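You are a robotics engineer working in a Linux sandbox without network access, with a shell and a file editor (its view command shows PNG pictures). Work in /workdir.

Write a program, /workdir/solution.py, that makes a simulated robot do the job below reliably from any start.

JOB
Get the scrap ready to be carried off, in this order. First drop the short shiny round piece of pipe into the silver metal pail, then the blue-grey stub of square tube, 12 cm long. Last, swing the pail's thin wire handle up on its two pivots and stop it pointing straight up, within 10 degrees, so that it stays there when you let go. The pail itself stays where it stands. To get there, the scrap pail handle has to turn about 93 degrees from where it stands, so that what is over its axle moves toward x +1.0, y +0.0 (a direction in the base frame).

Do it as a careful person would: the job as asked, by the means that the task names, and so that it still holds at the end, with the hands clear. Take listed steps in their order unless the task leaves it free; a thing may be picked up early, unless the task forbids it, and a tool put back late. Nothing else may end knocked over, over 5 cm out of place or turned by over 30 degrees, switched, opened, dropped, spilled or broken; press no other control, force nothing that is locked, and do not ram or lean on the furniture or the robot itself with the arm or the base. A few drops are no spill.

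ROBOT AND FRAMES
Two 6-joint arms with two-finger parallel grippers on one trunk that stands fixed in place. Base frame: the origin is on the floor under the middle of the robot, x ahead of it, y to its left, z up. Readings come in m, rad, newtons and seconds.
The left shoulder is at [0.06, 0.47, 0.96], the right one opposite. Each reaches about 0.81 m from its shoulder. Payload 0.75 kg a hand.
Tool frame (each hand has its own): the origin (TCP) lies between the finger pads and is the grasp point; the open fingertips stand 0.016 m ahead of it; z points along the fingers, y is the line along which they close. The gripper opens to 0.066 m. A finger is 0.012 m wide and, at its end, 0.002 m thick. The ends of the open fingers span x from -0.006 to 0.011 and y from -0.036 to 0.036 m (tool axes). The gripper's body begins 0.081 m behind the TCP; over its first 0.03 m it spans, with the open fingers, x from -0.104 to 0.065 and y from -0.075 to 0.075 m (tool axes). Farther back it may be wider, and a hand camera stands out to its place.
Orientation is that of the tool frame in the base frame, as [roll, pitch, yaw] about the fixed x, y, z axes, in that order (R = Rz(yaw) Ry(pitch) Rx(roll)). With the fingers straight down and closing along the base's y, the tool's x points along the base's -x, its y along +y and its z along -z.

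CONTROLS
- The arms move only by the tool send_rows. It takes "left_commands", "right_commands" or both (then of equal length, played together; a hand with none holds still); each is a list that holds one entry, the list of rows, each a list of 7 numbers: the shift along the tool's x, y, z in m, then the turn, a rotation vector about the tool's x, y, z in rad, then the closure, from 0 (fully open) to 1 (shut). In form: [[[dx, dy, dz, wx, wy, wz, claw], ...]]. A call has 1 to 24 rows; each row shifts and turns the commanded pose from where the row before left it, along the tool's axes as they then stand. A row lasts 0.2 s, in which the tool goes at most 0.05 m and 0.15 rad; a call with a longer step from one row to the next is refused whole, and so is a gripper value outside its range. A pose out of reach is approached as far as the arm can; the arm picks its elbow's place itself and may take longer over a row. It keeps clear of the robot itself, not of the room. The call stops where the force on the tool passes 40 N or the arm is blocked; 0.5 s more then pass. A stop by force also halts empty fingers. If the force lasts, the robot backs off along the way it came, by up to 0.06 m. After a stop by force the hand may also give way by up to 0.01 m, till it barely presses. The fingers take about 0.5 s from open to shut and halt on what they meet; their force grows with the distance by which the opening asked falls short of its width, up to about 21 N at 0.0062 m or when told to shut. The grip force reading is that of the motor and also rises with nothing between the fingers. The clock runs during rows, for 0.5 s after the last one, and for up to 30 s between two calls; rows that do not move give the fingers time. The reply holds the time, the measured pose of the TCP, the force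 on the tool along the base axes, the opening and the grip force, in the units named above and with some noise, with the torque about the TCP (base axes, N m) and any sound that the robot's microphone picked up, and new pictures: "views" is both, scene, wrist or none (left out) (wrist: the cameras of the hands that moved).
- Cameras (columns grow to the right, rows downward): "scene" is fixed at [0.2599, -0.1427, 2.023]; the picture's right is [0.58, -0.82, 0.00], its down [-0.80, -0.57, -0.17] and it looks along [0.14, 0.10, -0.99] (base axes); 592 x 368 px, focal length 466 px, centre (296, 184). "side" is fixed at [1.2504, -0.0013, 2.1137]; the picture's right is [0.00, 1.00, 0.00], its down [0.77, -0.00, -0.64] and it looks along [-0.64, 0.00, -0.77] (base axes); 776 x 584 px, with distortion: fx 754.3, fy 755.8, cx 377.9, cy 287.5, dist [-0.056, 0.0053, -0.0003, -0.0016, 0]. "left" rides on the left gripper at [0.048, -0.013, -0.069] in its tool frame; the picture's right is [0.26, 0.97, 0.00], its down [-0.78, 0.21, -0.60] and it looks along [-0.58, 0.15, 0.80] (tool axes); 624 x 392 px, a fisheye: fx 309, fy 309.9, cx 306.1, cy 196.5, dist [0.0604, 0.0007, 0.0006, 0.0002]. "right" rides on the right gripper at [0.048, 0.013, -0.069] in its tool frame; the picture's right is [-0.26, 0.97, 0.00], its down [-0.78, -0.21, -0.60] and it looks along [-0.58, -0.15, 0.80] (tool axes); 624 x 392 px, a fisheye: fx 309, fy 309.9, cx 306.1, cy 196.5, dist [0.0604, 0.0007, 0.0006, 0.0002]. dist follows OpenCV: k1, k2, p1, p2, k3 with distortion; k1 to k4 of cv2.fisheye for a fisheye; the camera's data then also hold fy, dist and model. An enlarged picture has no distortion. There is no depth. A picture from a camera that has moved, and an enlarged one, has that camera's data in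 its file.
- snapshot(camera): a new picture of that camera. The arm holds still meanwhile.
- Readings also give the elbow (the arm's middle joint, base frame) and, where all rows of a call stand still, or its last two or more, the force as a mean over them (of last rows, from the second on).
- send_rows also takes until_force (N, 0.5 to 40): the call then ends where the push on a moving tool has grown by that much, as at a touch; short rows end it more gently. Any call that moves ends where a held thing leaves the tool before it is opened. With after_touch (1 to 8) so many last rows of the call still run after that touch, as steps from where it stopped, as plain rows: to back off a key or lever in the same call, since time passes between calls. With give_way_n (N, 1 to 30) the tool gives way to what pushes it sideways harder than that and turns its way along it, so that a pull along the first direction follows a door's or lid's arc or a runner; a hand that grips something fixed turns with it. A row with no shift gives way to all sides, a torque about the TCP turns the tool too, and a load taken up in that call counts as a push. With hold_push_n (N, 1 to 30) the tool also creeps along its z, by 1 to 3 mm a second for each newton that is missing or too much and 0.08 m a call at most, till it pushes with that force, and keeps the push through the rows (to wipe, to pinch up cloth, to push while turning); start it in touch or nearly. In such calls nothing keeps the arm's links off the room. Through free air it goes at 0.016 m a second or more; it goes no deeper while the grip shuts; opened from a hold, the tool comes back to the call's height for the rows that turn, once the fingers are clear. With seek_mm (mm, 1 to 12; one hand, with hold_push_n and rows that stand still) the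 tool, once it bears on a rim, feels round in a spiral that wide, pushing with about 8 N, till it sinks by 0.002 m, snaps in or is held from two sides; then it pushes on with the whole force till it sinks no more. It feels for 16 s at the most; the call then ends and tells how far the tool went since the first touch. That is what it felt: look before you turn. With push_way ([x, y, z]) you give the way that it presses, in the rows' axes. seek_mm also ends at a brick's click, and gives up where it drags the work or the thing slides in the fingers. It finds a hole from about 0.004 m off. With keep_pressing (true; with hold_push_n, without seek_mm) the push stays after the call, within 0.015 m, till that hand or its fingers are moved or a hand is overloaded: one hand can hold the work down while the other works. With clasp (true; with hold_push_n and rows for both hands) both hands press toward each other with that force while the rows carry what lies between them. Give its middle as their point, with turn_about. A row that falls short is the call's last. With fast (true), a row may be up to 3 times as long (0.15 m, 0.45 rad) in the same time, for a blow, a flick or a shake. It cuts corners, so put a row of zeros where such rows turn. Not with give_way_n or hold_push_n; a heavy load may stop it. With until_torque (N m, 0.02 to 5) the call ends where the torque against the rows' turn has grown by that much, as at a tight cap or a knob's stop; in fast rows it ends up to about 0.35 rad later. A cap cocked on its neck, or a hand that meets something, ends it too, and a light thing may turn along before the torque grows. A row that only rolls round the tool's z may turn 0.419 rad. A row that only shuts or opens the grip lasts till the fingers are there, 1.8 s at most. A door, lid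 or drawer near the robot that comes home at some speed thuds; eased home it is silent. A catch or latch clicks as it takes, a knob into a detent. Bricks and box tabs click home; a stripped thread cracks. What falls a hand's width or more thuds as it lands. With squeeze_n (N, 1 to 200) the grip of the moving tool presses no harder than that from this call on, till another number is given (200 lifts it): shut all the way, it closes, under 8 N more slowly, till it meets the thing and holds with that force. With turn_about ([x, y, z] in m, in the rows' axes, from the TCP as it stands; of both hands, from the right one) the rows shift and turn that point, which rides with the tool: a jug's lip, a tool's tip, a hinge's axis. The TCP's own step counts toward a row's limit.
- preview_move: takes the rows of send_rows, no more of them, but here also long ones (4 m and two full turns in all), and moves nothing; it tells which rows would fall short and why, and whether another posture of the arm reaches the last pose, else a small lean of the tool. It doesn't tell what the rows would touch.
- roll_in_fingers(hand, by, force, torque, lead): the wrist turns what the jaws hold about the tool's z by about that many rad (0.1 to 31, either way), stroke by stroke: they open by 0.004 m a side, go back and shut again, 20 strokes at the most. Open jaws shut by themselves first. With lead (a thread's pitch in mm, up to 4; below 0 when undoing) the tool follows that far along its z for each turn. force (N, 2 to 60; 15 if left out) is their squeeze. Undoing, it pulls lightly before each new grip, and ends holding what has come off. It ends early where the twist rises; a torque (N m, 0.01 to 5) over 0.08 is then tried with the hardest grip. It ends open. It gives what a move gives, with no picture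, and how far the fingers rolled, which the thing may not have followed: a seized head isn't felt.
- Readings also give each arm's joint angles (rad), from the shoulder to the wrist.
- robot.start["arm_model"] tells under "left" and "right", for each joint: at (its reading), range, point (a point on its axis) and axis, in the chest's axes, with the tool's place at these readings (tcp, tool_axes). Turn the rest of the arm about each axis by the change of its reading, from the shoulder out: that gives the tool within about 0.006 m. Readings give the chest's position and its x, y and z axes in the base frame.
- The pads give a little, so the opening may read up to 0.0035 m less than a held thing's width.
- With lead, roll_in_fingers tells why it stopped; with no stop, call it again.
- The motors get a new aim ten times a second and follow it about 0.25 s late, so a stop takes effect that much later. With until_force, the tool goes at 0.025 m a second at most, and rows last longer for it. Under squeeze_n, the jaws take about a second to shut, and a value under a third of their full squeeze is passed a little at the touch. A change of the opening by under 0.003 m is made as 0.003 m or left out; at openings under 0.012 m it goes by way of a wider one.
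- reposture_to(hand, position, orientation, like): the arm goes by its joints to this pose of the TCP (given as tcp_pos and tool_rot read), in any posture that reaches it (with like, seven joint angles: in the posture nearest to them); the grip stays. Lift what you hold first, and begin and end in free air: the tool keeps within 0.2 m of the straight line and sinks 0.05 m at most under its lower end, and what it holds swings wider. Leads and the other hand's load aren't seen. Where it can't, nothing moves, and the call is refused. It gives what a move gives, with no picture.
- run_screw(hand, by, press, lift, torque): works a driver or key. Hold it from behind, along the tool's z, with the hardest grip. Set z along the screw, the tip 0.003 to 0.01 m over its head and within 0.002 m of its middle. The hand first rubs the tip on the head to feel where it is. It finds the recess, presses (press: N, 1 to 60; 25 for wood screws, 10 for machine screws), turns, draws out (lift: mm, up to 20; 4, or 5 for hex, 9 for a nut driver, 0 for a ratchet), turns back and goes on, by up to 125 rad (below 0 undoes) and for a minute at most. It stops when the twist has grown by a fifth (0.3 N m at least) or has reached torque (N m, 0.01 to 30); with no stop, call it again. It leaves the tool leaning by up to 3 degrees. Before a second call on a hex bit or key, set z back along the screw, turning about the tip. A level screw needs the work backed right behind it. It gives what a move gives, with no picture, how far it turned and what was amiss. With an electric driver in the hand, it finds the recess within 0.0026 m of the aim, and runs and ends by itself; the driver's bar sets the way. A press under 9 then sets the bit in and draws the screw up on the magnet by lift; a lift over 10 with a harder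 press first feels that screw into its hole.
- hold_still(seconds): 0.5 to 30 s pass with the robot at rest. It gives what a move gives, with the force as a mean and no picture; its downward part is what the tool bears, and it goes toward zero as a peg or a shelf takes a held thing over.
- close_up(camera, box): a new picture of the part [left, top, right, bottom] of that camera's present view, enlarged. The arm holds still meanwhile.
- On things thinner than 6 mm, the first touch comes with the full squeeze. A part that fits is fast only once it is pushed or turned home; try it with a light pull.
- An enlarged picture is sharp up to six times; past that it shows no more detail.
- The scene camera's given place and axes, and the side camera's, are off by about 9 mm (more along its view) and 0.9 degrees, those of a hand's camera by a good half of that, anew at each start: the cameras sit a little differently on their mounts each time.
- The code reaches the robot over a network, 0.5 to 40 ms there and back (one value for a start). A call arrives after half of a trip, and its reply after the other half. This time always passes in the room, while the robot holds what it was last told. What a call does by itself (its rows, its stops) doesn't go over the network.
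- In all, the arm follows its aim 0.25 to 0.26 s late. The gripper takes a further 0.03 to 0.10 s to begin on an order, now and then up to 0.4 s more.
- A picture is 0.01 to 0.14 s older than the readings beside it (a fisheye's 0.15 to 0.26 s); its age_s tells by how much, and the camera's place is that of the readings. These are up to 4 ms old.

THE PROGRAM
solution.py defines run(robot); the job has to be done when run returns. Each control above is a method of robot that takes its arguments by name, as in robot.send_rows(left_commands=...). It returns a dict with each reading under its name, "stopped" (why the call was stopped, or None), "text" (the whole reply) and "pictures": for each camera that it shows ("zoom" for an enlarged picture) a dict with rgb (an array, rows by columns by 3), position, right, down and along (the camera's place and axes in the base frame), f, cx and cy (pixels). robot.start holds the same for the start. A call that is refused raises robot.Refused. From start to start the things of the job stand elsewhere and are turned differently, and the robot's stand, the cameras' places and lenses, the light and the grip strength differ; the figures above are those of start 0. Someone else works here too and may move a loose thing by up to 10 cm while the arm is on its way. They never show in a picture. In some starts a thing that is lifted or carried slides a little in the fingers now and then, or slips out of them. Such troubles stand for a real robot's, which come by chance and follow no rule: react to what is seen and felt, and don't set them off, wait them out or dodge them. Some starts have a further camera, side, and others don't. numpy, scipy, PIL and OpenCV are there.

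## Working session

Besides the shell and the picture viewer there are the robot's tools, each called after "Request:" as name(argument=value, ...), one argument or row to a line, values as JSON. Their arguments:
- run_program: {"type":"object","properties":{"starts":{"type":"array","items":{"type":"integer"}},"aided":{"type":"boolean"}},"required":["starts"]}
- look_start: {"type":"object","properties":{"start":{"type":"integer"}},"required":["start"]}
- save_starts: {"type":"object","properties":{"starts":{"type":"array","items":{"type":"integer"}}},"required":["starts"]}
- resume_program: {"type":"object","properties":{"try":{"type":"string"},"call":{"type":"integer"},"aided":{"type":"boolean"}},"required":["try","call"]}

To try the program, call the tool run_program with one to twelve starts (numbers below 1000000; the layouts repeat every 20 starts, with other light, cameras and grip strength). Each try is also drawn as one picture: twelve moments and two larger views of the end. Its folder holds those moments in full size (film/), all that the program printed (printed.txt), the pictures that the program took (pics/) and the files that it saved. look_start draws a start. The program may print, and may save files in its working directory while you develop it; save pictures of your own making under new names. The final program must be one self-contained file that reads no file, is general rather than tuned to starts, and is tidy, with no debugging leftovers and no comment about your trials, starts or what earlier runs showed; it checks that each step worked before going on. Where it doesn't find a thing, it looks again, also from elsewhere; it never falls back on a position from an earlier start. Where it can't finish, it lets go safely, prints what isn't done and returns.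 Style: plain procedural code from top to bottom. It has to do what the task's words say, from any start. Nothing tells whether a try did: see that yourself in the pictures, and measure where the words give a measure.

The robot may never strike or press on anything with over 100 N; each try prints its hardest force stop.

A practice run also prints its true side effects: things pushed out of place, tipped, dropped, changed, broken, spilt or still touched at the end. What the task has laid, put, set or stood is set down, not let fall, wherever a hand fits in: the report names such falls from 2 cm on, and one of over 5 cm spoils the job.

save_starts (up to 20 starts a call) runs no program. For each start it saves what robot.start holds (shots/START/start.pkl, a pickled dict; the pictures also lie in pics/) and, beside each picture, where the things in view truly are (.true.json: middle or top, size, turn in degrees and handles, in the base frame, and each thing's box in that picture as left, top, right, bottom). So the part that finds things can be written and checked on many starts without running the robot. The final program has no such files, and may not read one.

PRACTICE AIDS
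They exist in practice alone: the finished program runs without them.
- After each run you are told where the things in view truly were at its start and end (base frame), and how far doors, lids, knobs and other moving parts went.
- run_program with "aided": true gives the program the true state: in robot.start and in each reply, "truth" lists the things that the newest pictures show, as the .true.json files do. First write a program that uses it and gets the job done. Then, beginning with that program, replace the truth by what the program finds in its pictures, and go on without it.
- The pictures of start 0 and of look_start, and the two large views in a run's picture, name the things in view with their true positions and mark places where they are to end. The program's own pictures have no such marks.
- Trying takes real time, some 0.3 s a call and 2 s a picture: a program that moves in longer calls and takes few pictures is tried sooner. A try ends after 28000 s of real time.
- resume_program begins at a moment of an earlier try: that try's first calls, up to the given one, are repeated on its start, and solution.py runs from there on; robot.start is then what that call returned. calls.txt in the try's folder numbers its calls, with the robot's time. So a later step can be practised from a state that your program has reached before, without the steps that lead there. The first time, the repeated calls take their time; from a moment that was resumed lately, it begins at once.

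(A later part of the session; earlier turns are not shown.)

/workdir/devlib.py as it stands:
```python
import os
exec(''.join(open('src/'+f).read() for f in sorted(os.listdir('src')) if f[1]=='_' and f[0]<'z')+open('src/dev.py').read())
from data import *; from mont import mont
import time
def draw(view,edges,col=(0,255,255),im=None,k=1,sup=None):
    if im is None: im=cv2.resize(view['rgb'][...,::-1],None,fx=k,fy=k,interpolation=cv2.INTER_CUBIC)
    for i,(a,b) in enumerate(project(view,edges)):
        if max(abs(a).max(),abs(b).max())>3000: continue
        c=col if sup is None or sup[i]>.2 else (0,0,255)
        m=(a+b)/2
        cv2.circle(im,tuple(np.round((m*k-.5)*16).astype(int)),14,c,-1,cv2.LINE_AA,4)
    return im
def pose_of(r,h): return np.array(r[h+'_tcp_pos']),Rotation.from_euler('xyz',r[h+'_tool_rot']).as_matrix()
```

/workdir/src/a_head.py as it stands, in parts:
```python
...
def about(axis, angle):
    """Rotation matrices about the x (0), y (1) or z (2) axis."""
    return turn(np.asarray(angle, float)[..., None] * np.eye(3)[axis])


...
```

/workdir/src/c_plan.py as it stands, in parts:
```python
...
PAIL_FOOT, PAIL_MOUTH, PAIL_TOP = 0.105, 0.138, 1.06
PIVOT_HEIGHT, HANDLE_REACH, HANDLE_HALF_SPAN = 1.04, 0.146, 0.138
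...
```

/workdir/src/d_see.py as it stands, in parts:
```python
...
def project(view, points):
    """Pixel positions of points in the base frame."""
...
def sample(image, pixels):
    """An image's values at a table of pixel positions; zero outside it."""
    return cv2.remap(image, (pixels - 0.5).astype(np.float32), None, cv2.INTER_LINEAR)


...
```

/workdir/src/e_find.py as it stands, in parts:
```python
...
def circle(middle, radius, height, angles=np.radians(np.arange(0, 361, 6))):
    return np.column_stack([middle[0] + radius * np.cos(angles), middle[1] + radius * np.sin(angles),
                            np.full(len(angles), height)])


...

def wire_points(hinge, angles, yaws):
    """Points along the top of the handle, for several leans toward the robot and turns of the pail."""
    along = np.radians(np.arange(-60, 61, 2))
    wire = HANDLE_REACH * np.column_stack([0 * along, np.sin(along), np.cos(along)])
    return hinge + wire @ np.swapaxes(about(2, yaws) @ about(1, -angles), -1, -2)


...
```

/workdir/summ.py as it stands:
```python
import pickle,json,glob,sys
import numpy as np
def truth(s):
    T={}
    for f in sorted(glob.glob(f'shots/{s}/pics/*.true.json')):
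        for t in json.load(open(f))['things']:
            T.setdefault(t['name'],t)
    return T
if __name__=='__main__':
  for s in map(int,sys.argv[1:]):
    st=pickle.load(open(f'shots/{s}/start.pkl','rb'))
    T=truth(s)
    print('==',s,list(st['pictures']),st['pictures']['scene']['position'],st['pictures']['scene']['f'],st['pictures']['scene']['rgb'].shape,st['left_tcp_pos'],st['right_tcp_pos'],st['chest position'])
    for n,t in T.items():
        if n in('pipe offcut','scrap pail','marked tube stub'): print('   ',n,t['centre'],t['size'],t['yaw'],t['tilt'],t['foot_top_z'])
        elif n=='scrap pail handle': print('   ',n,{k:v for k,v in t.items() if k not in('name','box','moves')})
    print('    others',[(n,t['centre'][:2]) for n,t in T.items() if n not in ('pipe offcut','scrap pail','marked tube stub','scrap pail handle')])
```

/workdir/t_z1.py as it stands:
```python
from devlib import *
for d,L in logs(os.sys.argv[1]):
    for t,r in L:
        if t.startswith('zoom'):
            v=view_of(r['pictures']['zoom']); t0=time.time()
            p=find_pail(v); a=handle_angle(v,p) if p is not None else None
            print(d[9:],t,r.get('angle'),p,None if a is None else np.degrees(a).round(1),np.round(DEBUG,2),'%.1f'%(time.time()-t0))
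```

View /workdir/v/m0.png

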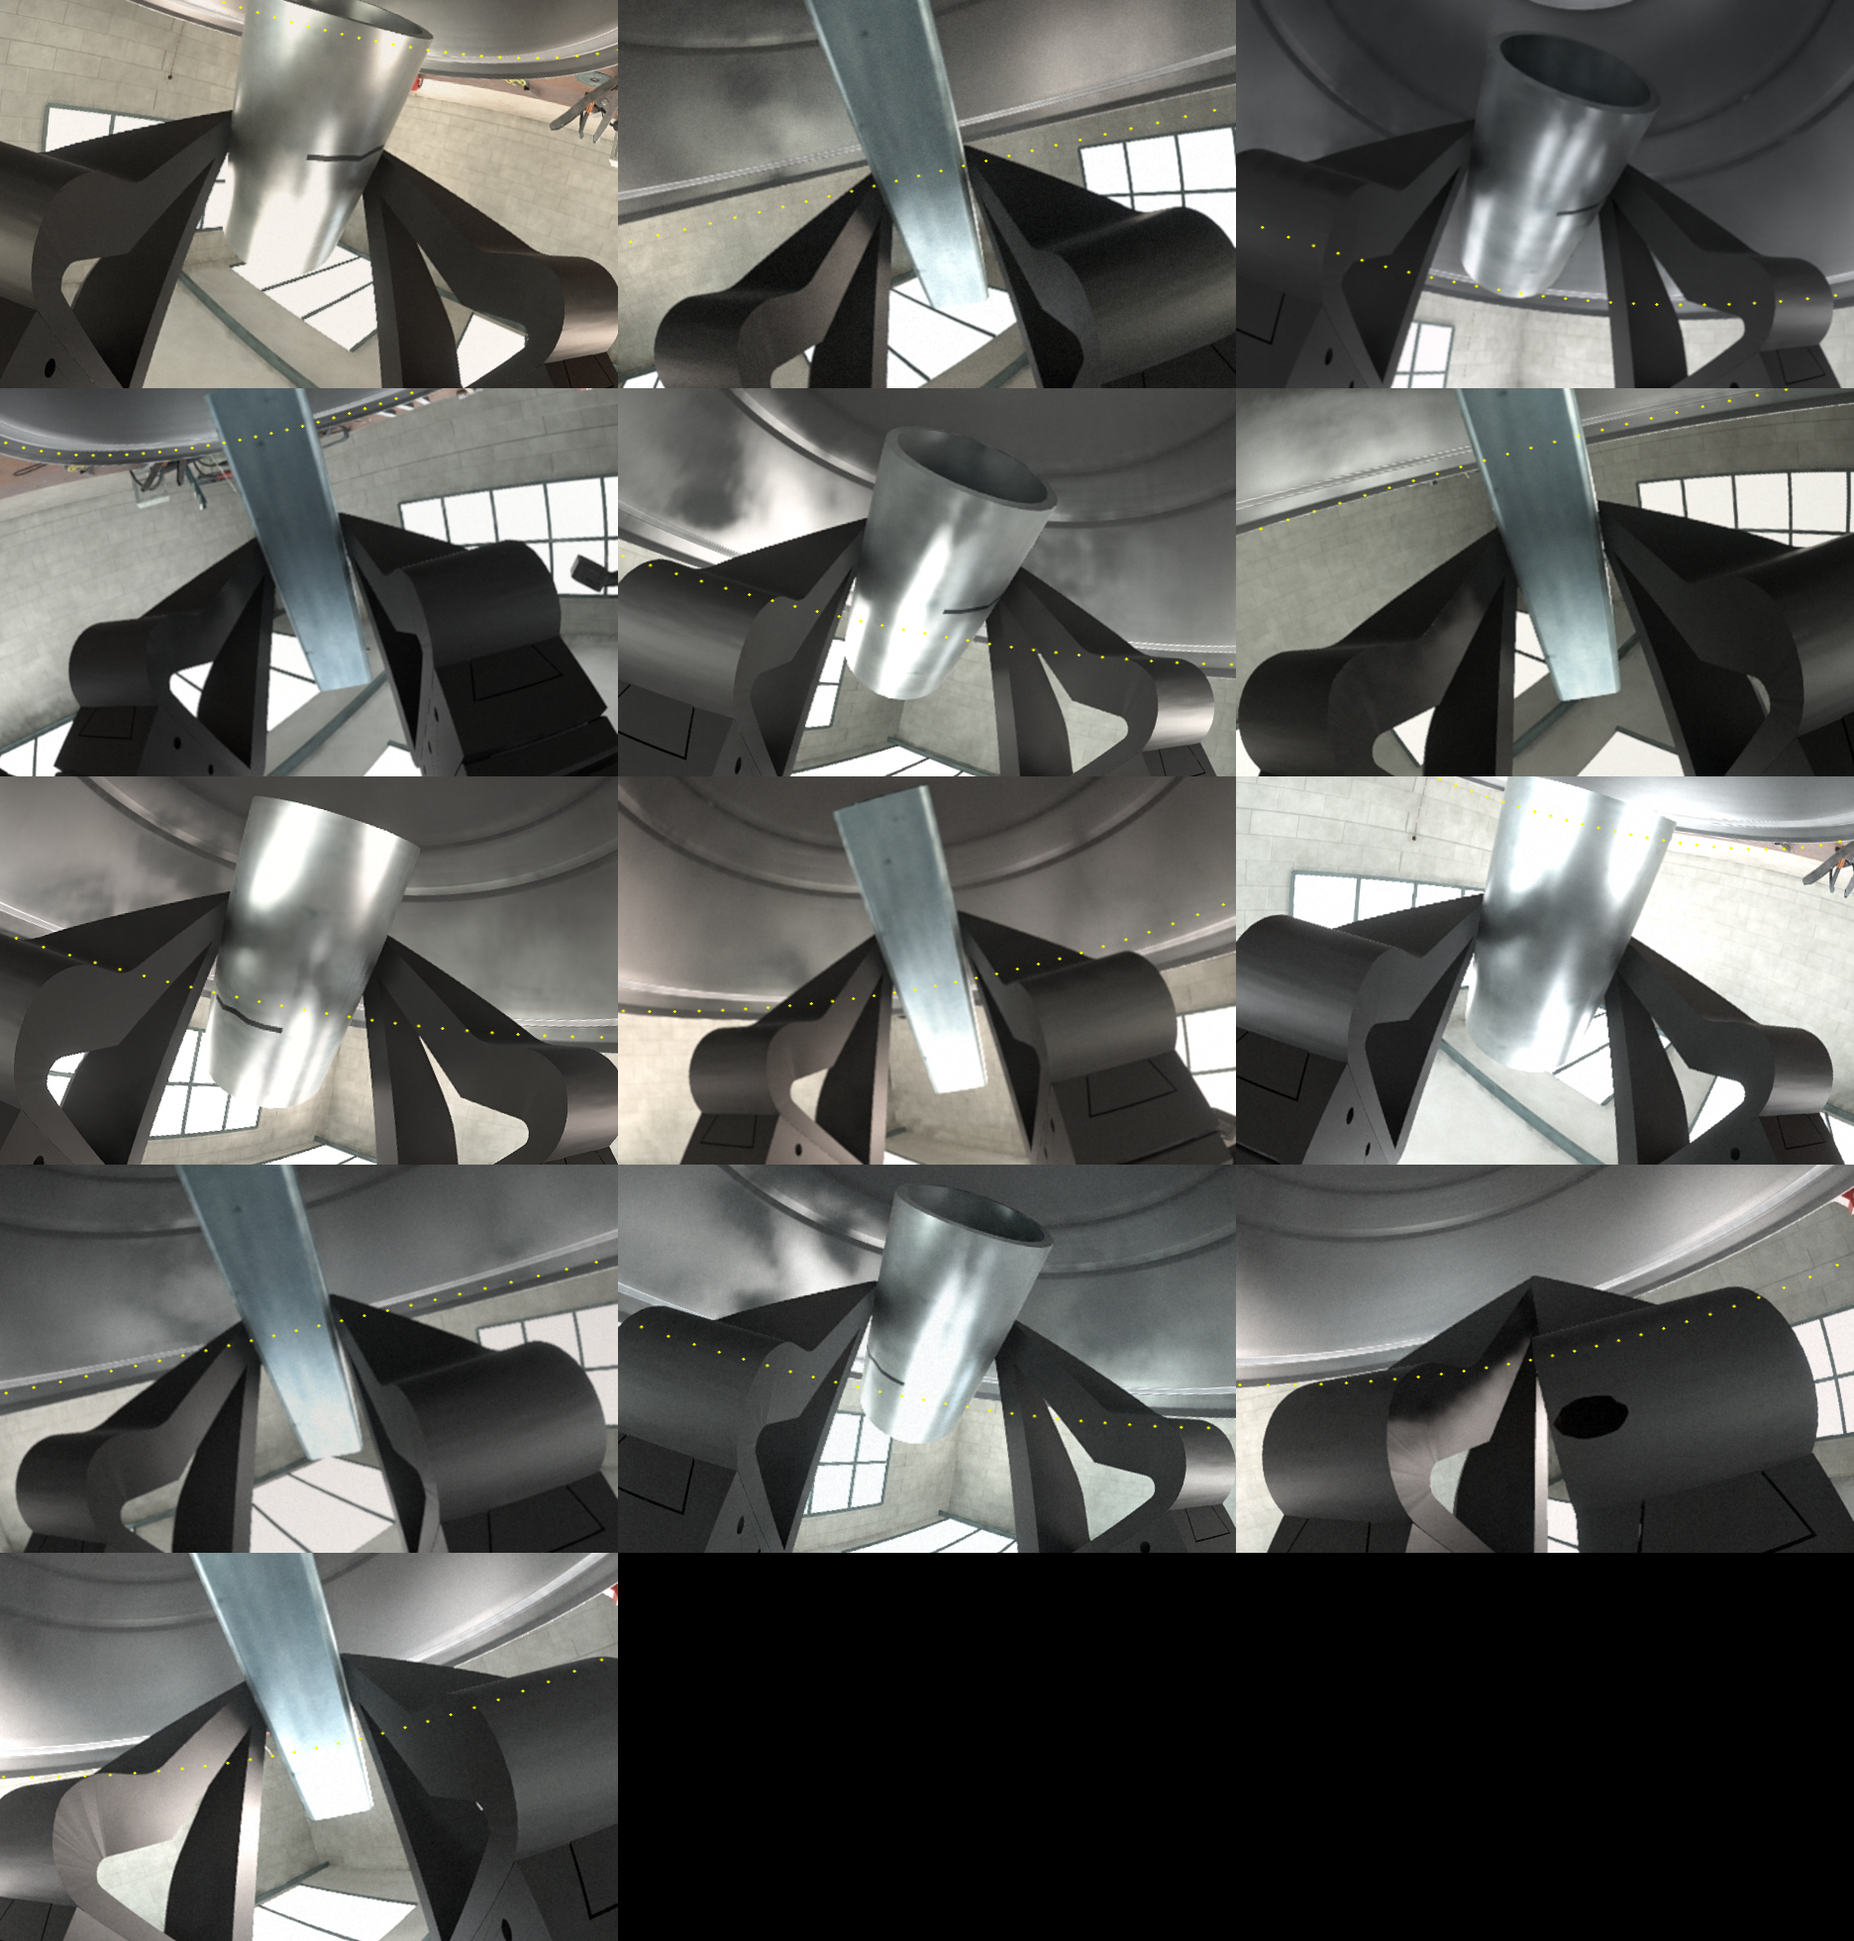

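```bash
cd /workdir && python - <<'E'
s=open('src/e_find.py').read()
old=s[s.index('def wire_points'):]
new='''def within_mouth(view, pail):
    """A mask of what the camera sees through the pail's mouth."""
    mask = np.zeros(view["light"].shape, np.float32)
    return cv2.fillConvexPoly(mask, project(view, circle(pail, PAIL_MOUTH - 0.02, PAIL_TOP)).astype(np.int32), 1.0)


def handle_angle(view, pail):
    """How far the raised handle leans toward the robot, or None where no wire shows over the pail's mouth."""
    along = np.radians(np.arange(-50, 51, 2))
    angles, yaws = np.radians(np.mgrid[-45:45:0.4, -10:10:0.7]).reshape(2, -1)
    arch = HANDLE_REACH * np.column_stack([0 * along, np.sin(along), np.cos(along)])
    wire = np.append(pail, PIVOT_HEIGHT) + arch @ np.swapaxes(about(2, yaws) @ about(1, -angles), -1, -2)
    light = cv2.GaussianBlur(view["light"], (0, 0), 1.0)
    on, near, far = (sample(light, project(view, wire + [aside, 0, 0])) for aside in (0, -0.006, 0.006))
    line = np.maximum(on - np.maximum(near, far), np.minimum(near, far) - on)
    marks = np.mean(np.clip(line / 0.15, 0, 1) * sample(within_mouth(view, pail), project(view, wire)), 1)
    DEBUG[:] = [marks.max(), np.degrees(yaws[np.argmax(marks)])]
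    return angles[np.argmax(marks)] if marks.max() > 0.4 else None


DEBUG = []
'''
open('src/e_find.py','w').write(s.replace(old,new))
E
python t_z1.py 'runs/012*'; cat t_scene.py; cat runs/011_start5/printed.txt | head -30
```

```text
start0 zoom0 93.0 [ 0.5527 -0.0434] None [0.12 2.6 ] 0.2
start0 zoom held 50 50.1 [ 0.5532 -0.0427] None [ 0.26 -6.5 ] 0.1
start0 zoom held 25 24.0 [ 0.551  -0.0446] 21.4 [0.69 0.5 ] 0.1
start0 zoom held 0 -1.6 [ 0.5511 -0.0437] -4.2 [0.83 0.5 ] 0.1
start0 zoom back -1.6 [ 0.552  -0.0459] -3.8 [ 0.88 -0.2 ] 0.1
start2 zoom0 93.0 [0.5479 0.1154] None [0.24 2.6 ] 0.1
start2 zoom held 50 51.1 [0.5463 0.1135] None [ 0.24 -2.3 ] 0.1
start2 zoom held 25 25.6 [0.5454 0.1168] 26.6 [ 0.62 -0.2 ] 0.1
start2 zoom held 0 0.4 [0.5463 0.1129] 1.8 [ 0.75 -0.2 ] 0.1
start2 zoom back 0.4 [0.5445 0.1149] -0.6 [ 0.74 -0.2 ] 0.1
start6 zoom0 93.0 [ 0.4507 -0.0008] None [ 0.08 -8.6 ] 0.1
start6 zoom held 50 52.1 [0.4538 0.0011] None [  0.09 -10.  ] 0.1
start6 zoom held 25 25.5 [ 0.4502 -0.0022] 22.6 [0.57 1.2 ] 0.1
start6 zoom held 0 1.3 [ 0.4559 -0.0022] 0.6 [0.85 0.5 ] 0.1
start6 zoom back 1.2 [ 0.451  -0.0016] -1.8 [ 0.9 -0.2] 0.1
start13 zoom0 93.0 [ 0.5517 -0.0495] None [0.22 8.9 ] 0.2
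start13 zoom held 50 51.9 [ 0.5501 -0.053 ] None [ 0.2 -9.3] 0.1
start13 zoom held 25 26.2 [ 0.55   -0.0474] 25.4 [ 0.64 -0.2 ] 0.1
start13 zoom held 0 2.0 [ 0.5473 -0.0521] 0.6 [0.84 1.2 ] 0.1
start13 zoom back 2.0 [ 0.5477 -0.0501] 0.6 [0.92 1.2 ] 0.1
from devlib import *
from summ import truth
import sys
cams=sys.argv[1].split(','); ims=[]; rows=[]
for s in range(*map(int,sys.argv[2:4])):
    st=start(s); T=truth(s); t0=time.time(); job=new_job(type('R',(),{'start':st}))
    pail=find_pail(view_of(st['pictures']['scene'])); true=np.array(T['scrap pail']['centre'][:2]); m=DEBUG[0]
    out='%3d pail %3.0f %.2f'%(s,np.linalg.norm(pail-true)*1000,m)
    for piece,n in((PIPE,'pipe offcut'),(STUB,'marked tube stub')):
        out+=' || '+n[:4]; t=T[n]
        for cam in cams:
            if cam not in st['pictures']: continue
            v=hand_view(job,cam) if cam in SHOULDER else view_of(st['pictures'][cam]); hide_pail(v,pail)
            F=find_piece(v,piece,pail,.55,False)
            good=[f for f in F if np.linalg.norm(f[1][:2]-t['centre'][:2])<.06]; bad=[f[0] for f in F if np.linalg.norm(f[1][:2]-t['centre'][:2])>=.06]
            g=max(good,key=lambda f:f[0],default=None)
            out+=' |%s %s / %.2f'%(cam[:2],'%.2f %2.0f %3.0f'%(g[0],np.linalg.norm(g[1][:2]-t['centre'][:2])*1000,(np.degrees(g[1][3])-t['yaw']+90)%180-90) if g else '   -       ',max(bad,default=0))
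    print(out,'%.1fs'%(time.time()-t0))
pipe w 0.0403 32.8 [0.002 0.    0.    0.035]
 w 0.04 F [-0.8, -0.8, 3.3] 21.4
  ['heard: thud']
mark w 0.0242 33.1 [0.002 0.001 0.001 0.017]
 w 0.0242 F [-17.7, -20.0, -5.9] 50.4
  ['heard: thud']
pail [0.52, 0.05, 0.93] [0.52, 0.05, 0.93]
```

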